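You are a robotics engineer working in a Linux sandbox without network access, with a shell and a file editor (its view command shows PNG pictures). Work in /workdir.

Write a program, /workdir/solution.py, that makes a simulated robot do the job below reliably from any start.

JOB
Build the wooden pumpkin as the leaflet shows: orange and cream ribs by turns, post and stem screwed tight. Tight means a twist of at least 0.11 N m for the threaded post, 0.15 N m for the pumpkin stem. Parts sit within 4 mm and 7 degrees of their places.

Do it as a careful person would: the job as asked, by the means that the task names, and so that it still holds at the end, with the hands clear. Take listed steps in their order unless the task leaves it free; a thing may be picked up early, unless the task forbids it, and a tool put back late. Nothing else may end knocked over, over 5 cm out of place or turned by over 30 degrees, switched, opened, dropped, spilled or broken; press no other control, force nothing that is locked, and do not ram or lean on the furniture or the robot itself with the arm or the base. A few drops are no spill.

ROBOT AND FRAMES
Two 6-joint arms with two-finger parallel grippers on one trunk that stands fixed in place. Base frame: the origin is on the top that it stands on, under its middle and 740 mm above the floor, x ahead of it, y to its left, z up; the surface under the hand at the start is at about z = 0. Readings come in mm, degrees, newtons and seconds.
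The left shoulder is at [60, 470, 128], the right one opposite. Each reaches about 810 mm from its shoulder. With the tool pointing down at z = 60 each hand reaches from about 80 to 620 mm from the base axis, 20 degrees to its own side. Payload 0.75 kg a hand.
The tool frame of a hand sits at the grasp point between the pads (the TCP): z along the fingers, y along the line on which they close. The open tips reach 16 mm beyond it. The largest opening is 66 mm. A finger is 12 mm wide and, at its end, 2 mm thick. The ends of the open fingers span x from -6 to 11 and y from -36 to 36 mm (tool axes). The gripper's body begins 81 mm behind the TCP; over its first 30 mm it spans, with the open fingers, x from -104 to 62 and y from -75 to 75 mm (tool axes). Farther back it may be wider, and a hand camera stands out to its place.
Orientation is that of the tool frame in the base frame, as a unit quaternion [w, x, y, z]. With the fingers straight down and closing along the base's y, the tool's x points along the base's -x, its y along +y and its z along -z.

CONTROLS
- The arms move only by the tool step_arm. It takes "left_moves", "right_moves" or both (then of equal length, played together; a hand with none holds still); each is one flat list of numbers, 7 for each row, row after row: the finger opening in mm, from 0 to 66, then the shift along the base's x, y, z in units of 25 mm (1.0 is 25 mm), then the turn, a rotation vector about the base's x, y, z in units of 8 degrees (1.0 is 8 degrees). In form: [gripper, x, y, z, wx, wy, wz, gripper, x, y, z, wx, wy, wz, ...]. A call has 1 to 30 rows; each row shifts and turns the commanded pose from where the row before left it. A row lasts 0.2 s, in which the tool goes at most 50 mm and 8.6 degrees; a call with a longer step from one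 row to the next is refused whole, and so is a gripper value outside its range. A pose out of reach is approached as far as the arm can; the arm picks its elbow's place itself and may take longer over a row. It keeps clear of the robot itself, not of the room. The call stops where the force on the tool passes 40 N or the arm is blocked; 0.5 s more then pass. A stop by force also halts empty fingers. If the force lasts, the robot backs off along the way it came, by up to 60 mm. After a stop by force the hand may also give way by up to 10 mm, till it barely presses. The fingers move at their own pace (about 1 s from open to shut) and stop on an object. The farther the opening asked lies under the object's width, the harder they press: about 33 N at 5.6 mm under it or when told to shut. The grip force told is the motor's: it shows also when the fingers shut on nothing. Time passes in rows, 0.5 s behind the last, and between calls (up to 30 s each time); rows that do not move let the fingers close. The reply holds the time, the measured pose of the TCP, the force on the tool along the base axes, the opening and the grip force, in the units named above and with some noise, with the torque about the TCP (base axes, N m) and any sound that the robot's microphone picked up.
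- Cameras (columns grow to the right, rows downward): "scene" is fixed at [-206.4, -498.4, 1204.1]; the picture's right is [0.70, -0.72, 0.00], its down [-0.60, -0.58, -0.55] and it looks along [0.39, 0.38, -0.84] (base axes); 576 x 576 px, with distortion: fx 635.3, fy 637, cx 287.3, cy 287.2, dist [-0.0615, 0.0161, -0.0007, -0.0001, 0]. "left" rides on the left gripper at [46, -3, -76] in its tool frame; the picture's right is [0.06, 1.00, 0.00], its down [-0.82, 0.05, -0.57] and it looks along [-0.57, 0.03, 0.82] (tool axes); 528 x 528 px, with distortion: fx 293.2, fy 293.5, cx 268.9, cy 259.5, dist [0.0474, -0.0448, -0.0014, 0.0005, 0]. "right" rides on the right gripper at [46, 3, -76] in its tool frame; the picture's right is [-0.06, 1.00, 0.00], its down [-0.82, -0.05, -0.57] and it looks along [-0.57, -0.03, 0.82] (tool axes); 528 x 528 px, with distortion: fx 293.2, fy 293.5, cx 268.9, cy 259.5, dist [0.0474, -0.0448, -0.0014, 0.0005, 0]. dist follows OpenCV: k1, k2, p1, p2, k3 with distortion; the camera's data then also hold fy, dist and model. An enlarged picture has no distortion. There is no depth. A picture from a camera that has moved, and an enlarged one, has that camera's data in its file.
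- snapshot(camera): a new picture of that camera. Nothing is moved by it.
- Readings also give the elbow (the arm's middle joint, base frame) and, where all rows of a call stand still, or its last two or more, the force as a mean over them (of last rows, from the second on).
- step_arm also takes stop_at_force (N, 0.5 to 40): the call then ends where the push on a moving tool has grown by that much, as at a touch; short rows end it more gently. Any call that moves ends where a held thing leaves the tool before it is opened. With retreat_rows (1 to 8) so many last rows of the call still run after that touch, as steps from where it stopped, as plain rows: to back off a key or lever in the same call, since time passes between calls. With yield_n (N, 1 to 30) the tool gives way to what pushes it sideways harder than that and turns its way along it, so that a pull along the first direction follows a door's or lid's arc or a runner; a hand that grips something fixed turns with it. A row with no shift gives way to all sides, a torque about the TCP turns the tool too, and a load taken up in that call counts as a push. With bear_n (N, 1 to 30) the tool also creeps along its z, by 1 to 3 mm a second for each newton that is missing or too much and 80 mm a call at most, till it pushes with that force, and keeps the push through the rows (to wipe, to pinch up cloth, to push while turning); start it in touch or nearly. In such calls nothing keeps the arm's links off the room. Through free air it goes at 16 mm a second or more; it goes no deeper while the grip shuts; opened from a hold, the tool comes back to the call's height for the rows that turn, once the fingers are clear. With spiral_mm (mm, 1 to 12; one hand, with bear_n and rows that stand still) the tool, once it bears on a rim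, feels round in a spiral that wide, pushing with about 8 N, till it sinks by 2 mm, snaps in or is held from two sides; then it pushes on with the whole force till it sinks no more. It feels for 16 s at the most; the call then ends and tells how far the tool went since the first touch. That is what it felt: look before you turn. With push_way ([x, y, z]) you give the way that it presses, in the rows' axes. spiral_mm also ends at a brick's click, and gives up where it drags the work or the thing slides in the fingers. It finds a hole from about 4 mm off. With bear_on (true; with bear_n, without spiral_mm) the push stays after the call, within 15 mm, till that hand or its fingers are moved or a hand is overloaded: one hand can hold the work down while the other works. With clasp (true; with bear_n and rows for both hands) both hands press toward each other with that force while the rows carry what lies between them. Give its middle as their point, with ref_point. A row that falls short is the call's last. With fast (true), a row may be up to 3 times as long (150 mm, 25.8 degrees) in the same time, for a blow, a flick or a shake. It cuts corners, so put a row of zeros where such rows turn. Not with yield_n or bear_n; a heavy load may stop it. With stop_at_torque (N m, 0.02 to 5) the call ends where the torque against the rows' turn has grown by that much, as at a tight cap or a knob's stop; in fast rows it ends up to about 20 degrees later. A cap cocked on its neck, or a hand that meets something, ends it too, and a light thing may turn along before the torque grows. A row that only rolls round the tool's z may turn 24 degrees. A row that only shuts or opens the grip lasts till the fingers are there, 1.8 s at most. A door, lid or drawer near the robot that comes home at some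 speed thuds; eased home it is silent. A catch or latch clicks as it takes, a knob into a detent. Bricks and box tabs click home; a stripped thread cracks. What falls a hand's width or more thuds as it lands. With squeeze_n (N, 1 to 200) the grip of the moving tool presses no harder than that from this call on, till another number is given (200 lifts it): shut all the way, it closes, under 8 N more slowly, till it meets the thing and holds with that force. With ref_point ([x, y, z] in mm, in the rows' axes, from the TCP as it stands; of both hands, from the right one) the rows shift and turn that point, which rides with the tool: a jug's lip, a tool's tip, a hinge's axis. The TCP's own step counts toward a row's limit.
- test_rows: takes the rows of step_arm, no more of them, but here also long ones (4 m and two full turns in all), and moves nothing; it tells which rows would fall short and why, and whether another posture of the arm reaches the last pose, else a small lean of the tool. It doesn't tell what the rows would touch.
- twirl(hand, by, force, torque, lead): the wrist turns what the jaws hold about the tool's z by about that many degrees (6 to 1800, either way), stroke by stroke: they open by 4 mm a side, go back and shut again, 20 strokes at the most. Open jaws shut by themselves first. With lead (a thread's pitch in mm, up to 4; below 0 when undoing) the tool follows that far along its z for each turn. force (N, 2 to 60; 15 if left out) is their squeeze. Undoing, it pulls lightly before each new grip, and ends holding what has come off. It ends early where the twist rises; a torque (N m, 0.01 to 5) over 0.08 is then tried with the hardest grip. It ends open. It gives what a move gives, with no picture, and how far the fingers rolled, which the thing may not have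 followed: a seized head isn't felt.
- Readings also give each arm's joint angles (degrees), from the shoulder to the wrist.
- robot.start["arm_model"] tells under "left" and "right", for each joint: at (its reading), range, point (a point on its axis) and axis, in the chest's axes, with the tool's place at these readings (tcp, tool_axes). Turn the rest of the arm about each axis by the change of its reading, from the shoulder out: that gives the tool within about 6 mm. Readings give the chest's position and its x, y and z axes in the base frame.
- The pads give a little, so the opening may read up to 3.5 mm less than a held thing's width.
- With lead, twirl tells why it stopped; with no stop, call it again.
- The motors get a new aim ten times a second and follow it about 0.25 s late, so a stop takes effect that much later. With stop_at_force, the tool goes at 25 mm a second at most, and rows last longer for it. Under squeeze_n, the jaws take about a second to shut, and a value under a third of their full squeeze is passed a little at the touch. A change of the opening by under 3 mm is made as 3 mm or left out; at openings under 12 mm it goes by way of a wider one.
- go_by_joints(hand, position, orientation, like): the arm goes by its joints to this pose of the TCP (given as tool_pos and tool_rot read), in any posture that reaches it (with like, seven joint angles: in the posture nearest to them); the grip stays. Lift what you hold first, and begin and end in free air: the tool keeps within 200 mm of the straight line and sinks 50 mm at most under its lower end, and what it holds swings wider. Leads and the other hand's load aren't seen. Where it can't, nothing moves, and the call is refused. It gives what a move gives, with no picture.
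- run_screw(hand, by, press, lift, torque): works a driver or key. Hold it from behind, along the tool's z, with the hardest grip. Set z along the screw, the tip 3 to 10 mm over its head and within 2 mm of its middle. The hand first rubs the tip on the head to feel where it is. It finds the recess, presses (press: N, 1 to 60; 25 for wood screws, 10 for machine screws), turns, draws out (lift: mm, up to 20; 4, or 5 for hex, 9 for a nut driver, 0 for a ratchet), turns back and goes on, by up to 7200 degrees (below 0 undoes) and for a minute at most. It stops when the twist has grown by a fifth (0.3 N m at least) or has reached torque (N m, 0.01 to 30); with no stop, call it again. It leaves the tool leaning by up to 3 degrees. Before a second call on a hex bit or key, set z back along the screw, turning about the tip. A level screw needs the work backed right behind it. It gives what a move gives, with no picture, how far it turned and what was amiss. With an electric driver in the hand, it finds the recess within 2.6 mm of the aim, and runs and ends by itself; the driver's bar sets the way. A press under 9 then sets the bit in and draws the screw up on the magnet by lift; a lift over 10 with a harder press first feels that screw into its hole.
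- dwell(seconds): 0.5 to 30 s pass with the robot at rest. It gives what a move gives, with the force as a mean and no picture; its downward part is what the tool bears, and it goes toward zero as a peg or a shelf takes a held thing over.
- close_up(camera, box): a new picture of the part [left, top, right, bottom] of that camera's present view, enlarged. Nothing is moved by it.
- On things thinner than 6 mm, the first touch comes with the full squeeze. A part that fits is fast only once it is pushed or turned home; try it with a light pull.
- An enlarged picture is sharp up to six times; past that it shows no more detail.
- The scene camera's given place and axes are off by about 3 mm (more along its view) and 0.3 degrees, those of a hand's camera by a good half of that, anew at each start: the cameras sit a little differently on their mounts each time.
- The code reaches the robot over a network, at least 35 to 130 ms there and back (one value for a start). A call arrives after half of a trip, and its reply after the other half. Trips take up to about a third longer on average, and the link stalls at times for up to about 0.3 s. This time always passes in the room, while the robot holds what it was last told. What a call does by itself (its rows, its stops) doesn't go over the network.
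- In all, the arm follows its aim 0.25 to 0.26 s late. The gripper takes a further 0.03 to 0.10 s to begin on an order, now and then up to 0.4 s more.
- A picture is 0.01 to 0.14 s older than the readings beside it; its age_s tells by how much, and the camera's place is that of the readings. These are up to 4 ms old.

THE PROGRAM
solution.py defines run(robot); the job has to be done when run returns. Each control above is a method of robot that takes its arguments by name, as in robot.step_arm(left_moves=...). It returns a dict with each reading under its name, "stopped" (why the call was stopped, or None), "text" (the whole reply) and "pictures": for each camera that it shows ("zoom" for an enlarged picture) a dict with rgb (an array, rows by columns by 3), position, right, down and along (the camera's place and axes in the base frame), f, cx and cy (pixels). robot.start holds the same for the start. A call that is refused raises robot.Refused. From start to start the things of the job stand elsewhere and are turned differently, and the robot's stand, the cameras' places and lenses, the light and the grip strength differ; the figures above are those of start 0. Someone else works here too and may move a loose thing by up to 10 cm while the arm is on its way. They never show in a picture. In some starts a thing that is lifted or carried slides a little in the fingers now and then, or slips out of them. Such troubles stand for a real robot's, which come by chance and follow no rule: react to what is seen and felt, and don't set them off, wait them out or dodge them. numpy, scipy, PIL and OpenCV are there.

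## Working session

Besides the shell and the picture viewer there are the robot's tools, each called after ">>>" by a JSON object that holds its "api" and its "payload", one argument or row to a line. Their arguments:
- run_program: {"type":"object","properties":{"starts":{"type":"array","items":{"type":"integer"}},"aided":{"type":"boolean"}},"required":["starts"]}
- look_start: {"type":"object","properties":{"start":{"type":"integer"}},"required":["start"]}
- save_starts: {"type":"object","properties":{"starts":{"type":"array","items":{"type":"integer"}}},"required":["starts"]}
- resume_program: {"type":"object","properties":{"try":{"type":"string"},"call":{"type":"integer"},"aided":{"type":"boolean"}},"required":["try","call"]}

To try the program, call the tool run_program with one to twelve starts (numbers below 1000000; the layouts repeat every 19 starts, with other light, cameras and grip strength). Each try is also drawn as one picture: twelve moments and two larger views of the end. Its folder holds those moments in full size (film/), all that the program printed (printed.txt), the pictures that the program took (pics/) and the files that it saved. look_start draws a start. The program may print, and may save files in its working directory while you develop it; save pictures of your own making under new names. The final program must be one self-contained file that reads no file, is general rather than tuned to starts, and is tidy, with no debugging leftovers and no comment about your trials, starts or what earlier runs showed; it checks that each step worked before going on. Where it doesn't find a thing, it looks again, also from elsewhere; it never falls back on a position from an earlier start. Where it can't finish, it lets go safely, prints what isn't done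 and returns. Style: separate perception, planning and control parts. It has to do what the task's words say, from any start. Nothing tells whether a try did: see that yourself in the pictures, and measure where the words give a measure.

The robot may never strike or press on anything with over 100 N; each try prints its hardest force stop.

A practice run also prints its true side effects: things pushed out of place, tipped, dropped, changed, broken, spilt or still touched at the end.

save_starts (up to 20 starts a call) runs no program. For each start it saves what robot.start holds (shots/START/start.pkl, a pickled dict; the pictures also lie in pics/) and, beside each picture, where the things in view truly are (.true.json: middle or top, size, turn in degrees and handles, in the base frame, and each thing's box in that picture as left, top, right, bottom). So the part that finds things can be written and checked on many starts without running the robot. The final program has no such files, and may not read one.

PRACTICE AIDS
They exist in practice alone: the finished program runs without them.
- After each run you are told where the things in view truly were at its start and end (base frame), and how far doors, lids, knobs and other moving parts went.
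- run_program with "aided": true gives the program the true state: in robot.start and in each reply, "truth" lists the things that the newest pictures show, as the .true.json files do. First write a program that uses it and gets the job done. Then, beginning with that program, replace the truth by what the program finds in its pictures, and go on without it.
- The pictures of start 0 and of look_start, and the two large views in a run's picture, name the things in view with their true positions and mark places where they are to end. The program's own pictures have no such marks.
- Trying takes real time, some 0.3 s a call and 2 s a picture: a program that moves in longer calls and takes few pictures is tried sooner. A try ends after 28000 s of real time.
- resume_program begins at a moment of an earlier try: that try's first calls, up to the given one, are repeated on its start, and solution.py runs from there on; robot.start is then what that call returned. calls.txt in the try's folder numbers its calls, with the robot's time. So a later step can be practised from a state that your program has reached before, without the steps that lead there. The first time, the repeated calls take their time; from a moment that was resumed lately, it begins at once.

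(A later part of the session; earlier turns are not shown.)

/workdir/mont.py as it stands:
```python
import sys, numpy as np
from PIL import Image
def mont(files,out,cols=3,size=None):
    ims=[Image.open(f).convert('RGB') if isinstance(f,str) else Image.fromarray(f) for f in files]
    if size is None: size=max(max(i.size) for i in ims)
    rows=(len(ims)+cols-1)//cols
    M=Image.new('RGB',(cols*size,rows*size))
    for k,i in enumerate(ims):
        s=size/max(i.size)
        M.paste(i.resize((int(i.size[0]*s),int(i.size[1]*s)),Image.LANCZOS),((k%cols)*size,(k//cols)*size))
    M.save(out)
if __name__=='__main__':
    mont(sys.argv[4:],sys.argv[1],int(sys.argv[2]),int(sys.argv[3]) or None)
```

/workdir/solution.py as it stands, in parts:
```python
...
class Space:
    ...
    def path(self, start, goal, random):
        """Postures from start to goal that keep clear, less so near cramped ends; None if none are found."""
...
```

View /workdir/m.png

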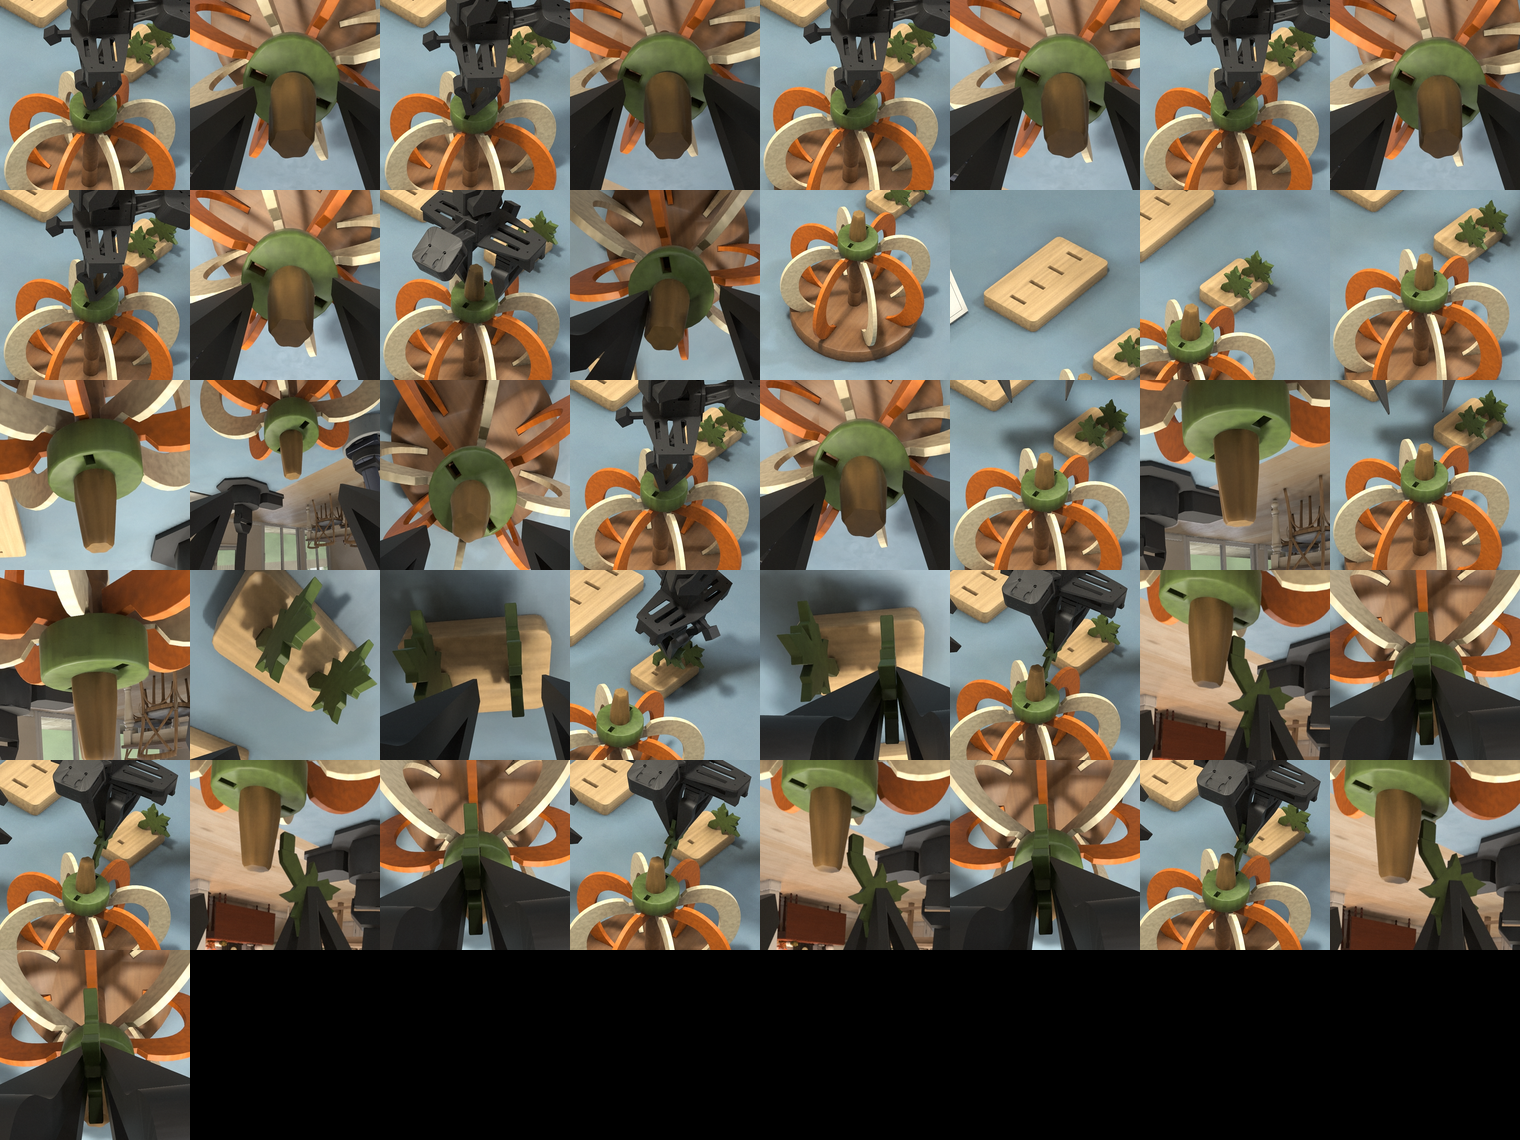

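>>> {"api": "run_program", "payload": {
  "starts": [2032,2033,2034,2035,2036,2037,2038]
}}

```text
start 2032: the program ran to its end; ended at 1429 s after 1143 calls; force stops 0; side effects: none; picture: runs/084_start2032/film.png
truly, at the start (base frame, mm): round pumpkin base middle [188.0, 44.0, 19.0], turned -106.0 degrees; orange rib middle [400.0, 390.0, 78.0], turned -167.0 degrees; cream rib middle [420.0, 304.0, 78.0], turned -167.0 degrees; orange rib middle [410.0, 347.0, 78.0], turned -167.0 degrees; cream rib middle [423.0, -301.0, 78.0], turned 146.0 degrees; orange rib middle [448.0, -265.0, 78.0], turned 146.0 degrees; cream rib middle [430.0, 261.0, 78.0], turned -167.0 degrees; orange rib middle [398.0, -337.0, 78.0], turned 146.0 degrees; cream rib middle [373.0, -373.0, 78.0], turned 146.0 degrees; green crown middle [156.0, 246.0, 11.0], turned -118.0 degrees; wooden leaf middle [152.0, -240.0, 43.0], turned -165.0 degrees; wooden leaf middle [163.0, -283.0, 43.0], turned -165.0 degrees; threaded post middle [434.0, 217.0, 81.0], turned 103.0 degrees; pumpkin stem middle [226.0, -137.0, 22.0], turned 91.0 degrees; short rib rack middle [405.0, -315.0, 11.0], turned -124.0 degrees; long rib rack middle [414.0, 302.0, 11.0], turned -77.0 degrees
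truly, at the end (base frame, mm): round pumpkin base middle [188.0, 43.0, 19.0], turned -106.0 degrees; orange rib middle [157.0, 98.0, 80.0], turned 119.0 degrees; cream rib middle [127.0, 60.0, 80.0], turned 164.0 degrees; orange rib middle [243.0, 73.0, 80.0], turned 29.0 degrees; cream rib middle [249.0, 26.0, 80.0], turned -16.0 degrees; orange rib middle [133.0, 12.0, 80.0], turned -150.0 degrees; cream rib middle [205.0, 103.0, 80.0], turned 74.0 degrees; orange rib middle [219.0, -12.0, 80.0], turned -61.0 degrees; cream rib middle [171.0, -18.0, 80.0], turned -106.0 degrees; green crown middle [188.0, 42.0, 153.0], turned -59.0 degrees; wooden leaf middle [210.0, 4.0, 184.0], turned -59.0 degrees; wooden leaf middle [164.0, 79.0, 184.0], turned 121.0 degrees; threaded post middle [188.0, 43.0, 99.0], turned -180.0 degrees; pumpkin stem middle [188.0, 43.0, 186.0], turned 80.0 degrees; leaf pane middle [280.0, -839.0, 66.0], turned 0.0 degrees; leaf pane middle [280.0, -887.0, 66.0], turned 0.0 degrees
The post is tight: it has borne a twist of 0.26 N m.
The stem is tight: it has borne a twist of 0.25 N m.
The pumpkin is built.

start 2033: the program ran to its end; ended at 1497 s after 1243 calls; force stops 0; side effects: none; picture: runs/084_start2033/film.png
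truly, at the start (base frame, mm): round pumpkin base middle [248.0, -5.0, 19.0], turned -89.0 degrees; orange rib middle [401.0, 407.0, 78.0], turned -145.0 degrees; cream rib middle [452.0, 335.0, 78.0], turned -145.0 degrees; orange rib middle [427.0, 371.0, 78.0], turned -145.0 degrees; cream rib middle [417.0, -289.0, 78.0], turned 154.0 degrees; orange rib middle [436.0, -250.0, 78.0], turned 154.0 degrees; cream rib middle [477.0, 299.0, 78.0], turned -145.0 degrees; orange rib middle [397.0, -328.0, 78.0], turned 154.0 degrees; cream rib middle [378.0, -368.0, 78.0], turned 154.0 degrees; green crown middle [294.0, 163.0, 11.0], turned -92.0 degrees; wooden leaf middle [97.0, -290.0, 43.0], turned -174.0 degrees; wooden leaf middle [101.0, -334.0, 43.0], turned -174.0 degrees; threaded post middle [497.0, 259.0, 81.0], turned 125.0 degrees; pumpkin stem middle [159.0, -142.0, 22.0], turned 103.0 degrees; short rib rack middle [401.0, -306.0, 11.0], turned -116.0 degrees; leaf block middle [122.0, -310.0, 11.0], turned -84.0 degrees
truly, at the end (base frame, mm): round pumpkin base middle [247.0, -6.0, 19.0], turned -89.0 degrees; orange rib middle [202.0, 38.0, 80.0], turned 136.0 degrees; cream rib middle [310.0, -5.0, 80.0], turned 1.0 degrees; orange rib middle [290.0, 42.0, 80.0], turned 46.0 degrees; cream rib middle [248.0, -69.0, 80.0], turned -89.0 degrees; orange rib middle [203.0, -51.0, 80.0], turned -134.0 degrees; cream rib middle [247.0, 58.0, 80.0], turned 91.0 degrees; orange rib middle [293.0, -50.0, 80.0], turned -44.0 degrees; cream rib middle [184.0, -4.0, 80.0], turned -179.0 degrees; green crown middle [247.0, -5.0, 153.0], turned 135.0 degrees; wooden leaf middle [215.0, 25.0, 184.0], turned 135.0 degrees; wooden leaf middle [278.0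, -37.0, 184.0], turned -45.0 degrees; threaded post middle [247.0, -6.0, 99.0], turned 169.0 degrees; pumpkin stem middle [247.0, -6.0, 186.0], turned 89.0 degrees; leaf pane middle [280.0, -939.0, 66.0], turned 0.0 degrees; leaf pane middle [280.0, -987.0, 66.0], turned 0.0 degrees
The post is tight: it has borne a twist of 0.20 N m.
The stem is tight: it has borne a twist of 0.24 N m.
The pumpkin is built.

start 2034: the program ran to its end; ended at 1400 s after 1184 calls; force stops 0; side effects: none; picture: runs/084_start2034/film.png
truly, at the start (base frame, mm): round pumpkin base middle [252.0, -18.0, 19.0], turned -87.0 degrees; orange rib middle [427.0, 394.0, 78.0], turned 163.0 degrees; cream rib middle [402.0, 310.0, 78.0], turned 163.0 degrees; orange rib middle [415.0, 352.0, 78.0], turned 163.0 degrees; cream rib middle [450.0, -313.0, 78.0], turned 143.0 degrees; orange rib middle [477.0, -278.0, 78.0], turned 143.0 degrees; cream rib middle [389.0, 268.0, 78.0], turned 163.0 degrees; orange rib middle [423.0, -348.0, 78.0], turned 143.0 degrees; cream rib middle [397.0, -383.0, 78.0], turned 143.0 degrees; green crown middle [158.0, 149.0, 11.0], turned -96.0 degrees; wooden leaf middle [149.0, -188.0, 43.0], turned -178.0 degrees; wooden leaf middle [151.0, -232.0, 43.0], turned -178.0 degrees; threaded post middle [370.0, 228.0, 81.0], turned 73.0 degrees; pumpkin stem middle [327.0, -186.0, 22.0], turned 73.0 degrees; short rib rack middle [432.0, -327.0, 11.0], turned -127.0 degrees; long rib rack middle [396.0, 312.0, 11.0], turned -107.0 degrees
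truly, at the end (base frame, mm): round pumpkin base middle [253.0, -17.0, 19.0], turned -88.0 degrees; orange rib middle [251.0, 47.0, 80.0], turned 93.0 degrees; cream rib middle [206.0, 26.0, 80.0], turned 138.0 degrees; orange rib middle [190.0, -19.0, 80.0], turned -178.0 degrees; cream rib middle [300.0, -59.0, 80.0], turned -43.0 degrees; orange rib middle [316.0, -14.0, 80.0], turned 2.0 degrees; cream rib middle [296.0, 30.0, 80.0], turned 47.0 degrees; orange rib middle [256.0, -80.0, 80.0], turned -88.0 degrees; cream rib middle [210.0, -63.0, 80.0], turned -133.0 degrees; green crown middle [254.0, -16.0, 153.0], turned -89.0 degrees; wooden leaf middle [254.0, -61.0, 184.0], turned -89.0 degrees; wooden leaf middle [253.0, 28.0, 184.0], turned 91.0 degrees; threaded post middle [253.0, -17.0, 99.0], turned 167.0 degrees; pumpkin stem middle [253.0, -17.0, 186.0], turned 100.0 degrees; leaf pane middle [280.0, -889.0, 66.0], turned 0.0 degrees; leaf pane middle [280.0, -937.0, 66.0], turned 0.0 degrees
The post is tight: it has borne a twist of 0.21 N m.
The stem is tight: it has borne a twist of 0.24 N m.
The pumpkin is built.

start 2035: the program ran to its end; ended at 1385 s after 1159 calls; force stops 0; side effects: none; picture: runs/084_start2035/film.png
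truly, at the start (base frame, mm): round pumpkin base middle [260.0, -63.0, 19.0], turned -83.0 degrees; orange rib middle [413.0, 403.0, 78.0], turned 149.0 degrees; cream rib middle [368.0, 327.0, 78.0], turned 149.0 degrees; orange rib middle [391.0, 365.0, 78.0], turned 149.0 degrees; cream rib middle [500.0, -278.0, 78.0], turned -143.0 degrees; orange rib middle [474.0, -243.0, 78.0], turned -143.0 degrees; cream rib middle [346.0, 289.0, 78.0], turned 149.0 degrees; orange rib middle [527.0, -314.0, 78.0], turned -143.0 degrees; cream rib middle [553.0, -349.0, 78.0], turned -143.0 degrees; green crown middle [232.0, 92.0, 11.0], turned -92.0 degrees; wooden leaf middle [183.0, -272.0, 43.0], turned -161.0 degrees; threaded post middle [318.0, 255.0, 81.0], turned 59.0 degrees; pumpkin stem middle [336.0, -230.0, 22.0], turned 70.0 degrees; long rib rack middle [363.0, 331.0, 11.0], turned -121.0 degrees; leaf block middle [212.0, -285.0, 11.0], turned -71.0 degrees; turkey wing middle [316.0, 770.0, 27.0], turned -180.0 degrees
truly, at the end (base frame, mm): round pumpkin base middle [260.0, -65.0, 19.0], turned -84.0 degrees; orange rib middle [266.0, -128.0, 80.0], turned -83.0 degrees; cream rib middle [210.0, -25.0, 80.0], turned 141.0 degrees; orange rib middle [253.0, -2.0, 80.0], turned 96.0 degrees; cream rib middle [309.0, -104.0, 80.0], turned -39.0 degrees; orange rib middle [197.0, -72.0, 80.0], turned -174.0 degrees; cream rib middle [299.0, -15.0, 80.0], turned 51.0 degrees; orange rib middle [323.0, -58.0, 80.0], turned 6.0 degrees; cream rib middle [220.0, -114.0, 80.0], turned -129.0 degrees; green crown middle [260.0, -64.0, 153.0], turned -173.0 degrees; wooden leaf middle [216.0, -70.0, 184.0], turned -173.0 degrees; wooden leaf middle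 [304.0, -59.0, 184.0], turned 7.0 degrees; threaded post middle [260.0, -65.0, 99.0], turned -84.0 degrees; pumpkin stem middle [260.0, -65.0, 186.0], turned 101.0 degrees; leaf pane middle [330.0, -989.0, 66.0], turned 0.0 degrees; leaf pane middle [330.0, -1037.0, 66.0], turned 0.0 degrees
The post is tight: it has borne a twist of 0.21 N m.
The stem is tight: it has borne a twist of 0.22 N m.
The pumpkin is built.

start 2036: the program ran to its end; ended at 1385 s after 1179 calls; force stops 0; side effects: none; picture: runs/084_start2036/film.png
truly, at the start (base frame, mm): round pumpkin base middle [241.0, -21.0, 19.0], turned -103.0 degrees; orange rib middle [259.0, 379.0, 78.0], turned -144.0 degrees; cream rib middle [311.0, 307.0, 78.0], turned -144.0 degrees; orange rib middle [285.0, 343.0, 78.0], turned -144.0 degrees; cream rib middle [372.0, -285.0, 78.0], turned 173.0 degrees; orange rib middle [378.0, -242.0, 78.0], turned 173.0 degrees; cream rib middle [337.0, 272.0, 78.0], turned -144.0 degrees; orange rib middle [367.0, -329.0, 78.0], turned 173.0 degrees; cream rib middle [361.0, -373.0, 78.0], turned 173.0 degrees; green crown middle [250.0, 140.0, 11.0], turned -90.0 degrees; wooden leaf middle [192.0, -281.0, 43.0], turned -172.0 degrees; wooden leaf middle [198.0, -324.0, 43.0], turned -172.0 degrees; threaded post middle [357.0, 232.0, 81.0], turned 126.0 degrees; short rib rack middle [363.0, -306.0, 11.0], turned -97.0 degrees; leaf block middle [218.0, -299.0, 11.0], turned -82.0 degrees; long rib rack middle [306.0, 304.0, 11.0], turned -54.0 degrees
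truly, at the end (base frame, mm): round pumpkin base middle [242.0, -20.0, 19.0], turned -103.0 degrees; orange rib middle [208.0, 33.0, 80.0], turned 122.0 degrees; cream rib middle [180.0, -6.0, 80.0], turned 168.0 degrees; orange rib middle [296.0, 14.0, 80.0], turned 32.0 degrees; cream rib middle [228.0, -82.0, 80.0], turned -103.0 degrees; orange rib middle [190.0, -56.0, 80.0], turned -148.0 degrees; cream rib middle [256.0, 42.0, 80.0], turned 77.0 degrees; orange rib middle [276.0, -73.0, 80.0], turned -58.0 degrees; cream rib middle [304.0, -34.0, 80.0], turned -13.0 degrees; green crown middle [242.0, -21.0, 153.0], turned -58.0 degrees; wooden leaf middle [265.0, -58.0, 184.0], turned -58.0 degrees; wooden leaf middle [219.0, 17.0, 184.0], turned 122.0 degrees; threaded post middle [242.0, -20.0, 99.0], turned -172.0 degrees; pumpkin stem middle [242.0, -20.0, 186.0], turned 107.0 degrees; long rib rack middle [305.0, 304.0, 11.0], turned -54.0 degrees; turkey wing middle [267.0, 820.0, 27.0], turned -180.0 degrees
The post is tight: it has borne a twist of 0.24 N m.
The stem is tight: it has borne a twist of 0.23 N m.
The pumpkin is built.

start 2037: the program ran to its end; ended at 1413 s after 1204 calls; force stops 0; side effects: none; picture: runs/084_start2037/film.png
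truly, at the start (base frame, mm): round pumpkin base middle [226.0, -47.0, 19.0], turned -63.0 degrees; orange rib middle [405.0, 426.0, 78.0], turned 164.0 degrees; cream rib middle [381.0, 341.0, 78.0], turned 164.0 degrees; orange rib middle [393.0, 383.0, 78.0], turned 164.0 degrees; cream rib middle [474.0, -237.0, 78.0], turned -168.0 degrees; orange rib middle [465.0, -194.0, 78.0], turned -168.0 degrees; cream rib middle [369.0, 298.0, 78.0], turned 164.0 degrees; orange rib middle [483.0, -280.0, 78.0], turned -168.0 degrees; cream rib middle [492.0, -324.0, 78.0], turned -168.0 degrees; green crown middle [303.0, 141.0, 11.0], turned -120.0 degrees; wooden leaf middle [113.0, -254.0, 43.0], turned 180.0 degrees; wooden leaf middle [113.0, -298.0, 43.0], turned 180.0 degrees; threaded post middle [351.0, 258.0, 81.0], turned 74.0 degrees; pumpkin stem middle [214.0, -215.0, 22.0], turned 63.0 degrees; short rib rack middle [472.0, -260.0, 11.0], turned -78.0 degrees; long rib rack middle [375.0, 343.0, 11.0], turned -106.0 degrees
truly, at the end (base frame, mm): round pumpkin base middle [227.0, -47.0, 19.0], turned -64.0 degrees; orange rib middle [283.0, -19.0, 80.0], turned 26.0 degrees; cream rib middle [207.0, -107.0, 80.0], turned -108.0 degrees; orange rib middle [199.0, 10.0, 80.0], turned 117.0 degrees; cream rib middle [287.0, -67.0, 80.0], turned -19.0 degrees; orange rib middle [255.0, -104.0, 80.0], turned -64.0 degrees; cream rib middle [247.0, 13.0, 80.0], turned 72.0 degrees; orange rib middle [170.0, -75.0, 80.0], turned -154.0 degrees; cream rib middle [167.0, -27.0, 80.0], turned 161.0 degrees; green crown middle [227.0, -48.0, 153.0], turned -61.0 degrees; wooden leaf middle [206.0, -9.0, 184.0], turned 119.0 degrees; wooden leaf middle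 [247.0, -87.0, 184.0], turned -62.0 degrees; threaded post middle [227.0, -47.0, 99.0], turned 180.0 degrees; pumpkin stem middle [227.0, -47.0, 186.0], turned 116.0 degrees; leaf pane middle [280.0, -939.0, 66.0], turned 0.0 degrees; leaf pane middle [280.0, -987.0, 66.0], turned 0.0 degrees
The post is tight: it has borne a twist of 0.21 N m.
The stem is tight: it has borne a twist of 0.23 N m.
The pumpkin is built.

start 2038: the program ran to its end; ended at 1497 s after 1232 calls; force stops 0; side effects: none; picture: runs/084_start2038/film.png
truly, at the start (base frame, mm): round pumpkin base middle [212.0, -77.0, 19.0], turned -94.0 degrees; orange rib middle [431.0, 369.0, 78.0], turned 160.0 degrees; cream rib middle [401.0, 286.0, 78.0], turned 160.0 degrees; orange rib middle [416.0, 328.0, 78.0], turned 160.0 degrees; cream rib middle [517.0, -250.0, 78.0], turned 165.0 degrees; orange rib middle [528.0, -207.0, 78.0], turned 165.0 degrees; cream rib middle [386.0, 245.0, 78.0], turned 160.0 degrees; orange rib middle [506.0, -292.0, 78.0], turned 165.0 degrees; cream rib middle [495.0, -335.0, 78.0], turned 165.0 degrees; green crown middle [195.0, 122.0, 11.0], turned -92.0 degrees; wooden leaf middle [273.0, -322.0, 43.0], turned 149.0 degrees; wooden leaf middle [250.0, -360.0, 43.0], turned 149.0 degrees; threaded post middle [365.0, 206.0, 81.0], turned 70.0 degrees; pumpkin stem middle [229.0, -223.0, 22.0], turned 116.0 degrees; long rib rack middle [395.0, 289.0, 11.0], turned -110.0 degrees; short rib rack middle [505.0, -269.0, 11.0], turned -105.0 degrees
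truly, at the end (base frame, mm): round pumpkin base middle [212.0, -76.0, 19.0], turned -95.0 degrees; orange rib middle [261.0, -36.0, 80.0], turned 40.0 degrees; cream rib middle [207.0, -139.0, 80.0], turned -95.0 degrees; orange rib middle [164.0, -117.0, 80.0], turned -140.0 degrees; cream rib middle [275.0, -82.0, 80.0], turned -5.0 degrees; orange rib middle [253.0, -125.0, 80.0], turned -50.0 degrees; cream rib middle [215.0, -13.0, 80.0], turned 85.0 degrees; orange rib middle [171.0, -28.0, 80.0], turned 130.0 degrees; cream rib middle [149.0, -71.0, 80.0], turned 175.0 degrees; green crown middle [213.0, -77.0, 153.0], turned -48.0 degrees; wooden leaf middle [242.0, -110.0, 184.0], turned -48.0 degrees; wooden leaf middle [183.0, -45.0, 184.0], turned 132.0 degrees; threaded post middle [212.0, -76.0, 99.0], turned -170.0 degrees; pumpkin stem middle [212.0, -76.0, 186.0], turned 143.0 degrees; turkey wing middle [267.0, 820.0, 27.0], turned -180.0 degrees; leaf pane middle [280.0, -939.0, 66.0], turned 0.0 degrees
The post is tight: it has borne a twist of 0.21 N m.
The stem is tight: it has borne a twist of 0.26 N m.
The pumpkin is built.
```

```bash
cd /workdir; md5sum solution.py old/final_v5.py runs/084_start2038/solution.py runs/083_start2020/solution.py; grep -nEi "truth|pickle|open\(|imwrite|imread|np\.load|debug|trial|earlier|TODO|_D\." solution.py; grep -n "^# [A-Z]" solution.py; grep -n "print(" solution.py; python3 - <<'E'
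import glob,os
from mont import mont
out=[]
for d in sorted(glob.glob('runs/083_*')+glob.glob('runs/084_*')):
    fs=sorted(glob.glob(d+'/pics/*.png'),key=lambda f:int(os.path.basename(f).split('_')[0]))
    out.append(fs[-1])
mont(out,'m.png',7,210)
E
```

```text
5aa637baeb9e23f61df6401e1e24bb83  solution.py
5aa637baeb9e23f61df6401e1e24bb83  old/final_v5.py
5aa637baeb9e23f61df6401e1e24bb83  runs/084_start2038/solution.py
5aa637baeb9e23f61df6401e1e24bb83  runs/083_start2020/solution.py
716:    """These poses without those that are nearly the same as an earlier one."""
21:# Rigid motions. A pose is a 4 x 4 matrix; lengths are in mm, angles in degrees.
99:# Shapes of the kit's parts
254:# The kit. Ribs and leaves have their origin on the tenon's shoulder and x pointing outward,
298:# The robot's links as balls (x, y, z, radius); those of the hand are in the tool frame
314:# Perception: pictures, and fitting shapes to their edges
593:# Perception: searching a picture for a thing by its colour and outline
759:# What is known of the table
929:# Planning: the arm's kinematics
1039:# Planning: clear paths, viewpoints and grasps
1260:# Control: moving one arm
1513:# Perception: keeping the world in line with what the cameras show
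1848:# Control: the two arms among the things
2016:# Planning: which hands take a part to its place, and how they hold it
2125:# Control: picking a part up and putting it in its place
2477:# The job
2509:        print(f"The {part.name} {verdict}: it has borne a twist of {borne:.2f} N m.")
2634:        print(f"Trouble: {trouble}.")
2646:        print("Not done: " + ", ".join(name for name, _ in steps) + ".")
2648:        print("The pumpkin is built.")
```

View /workdir/m.png

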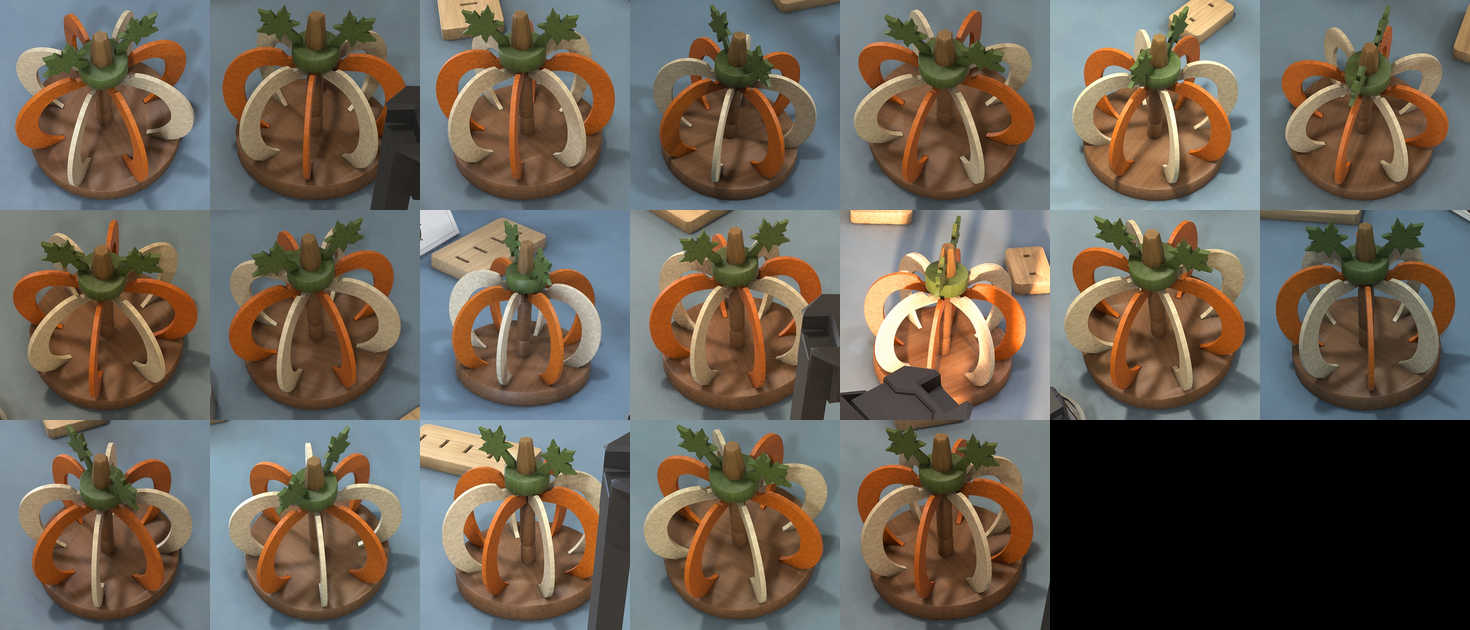

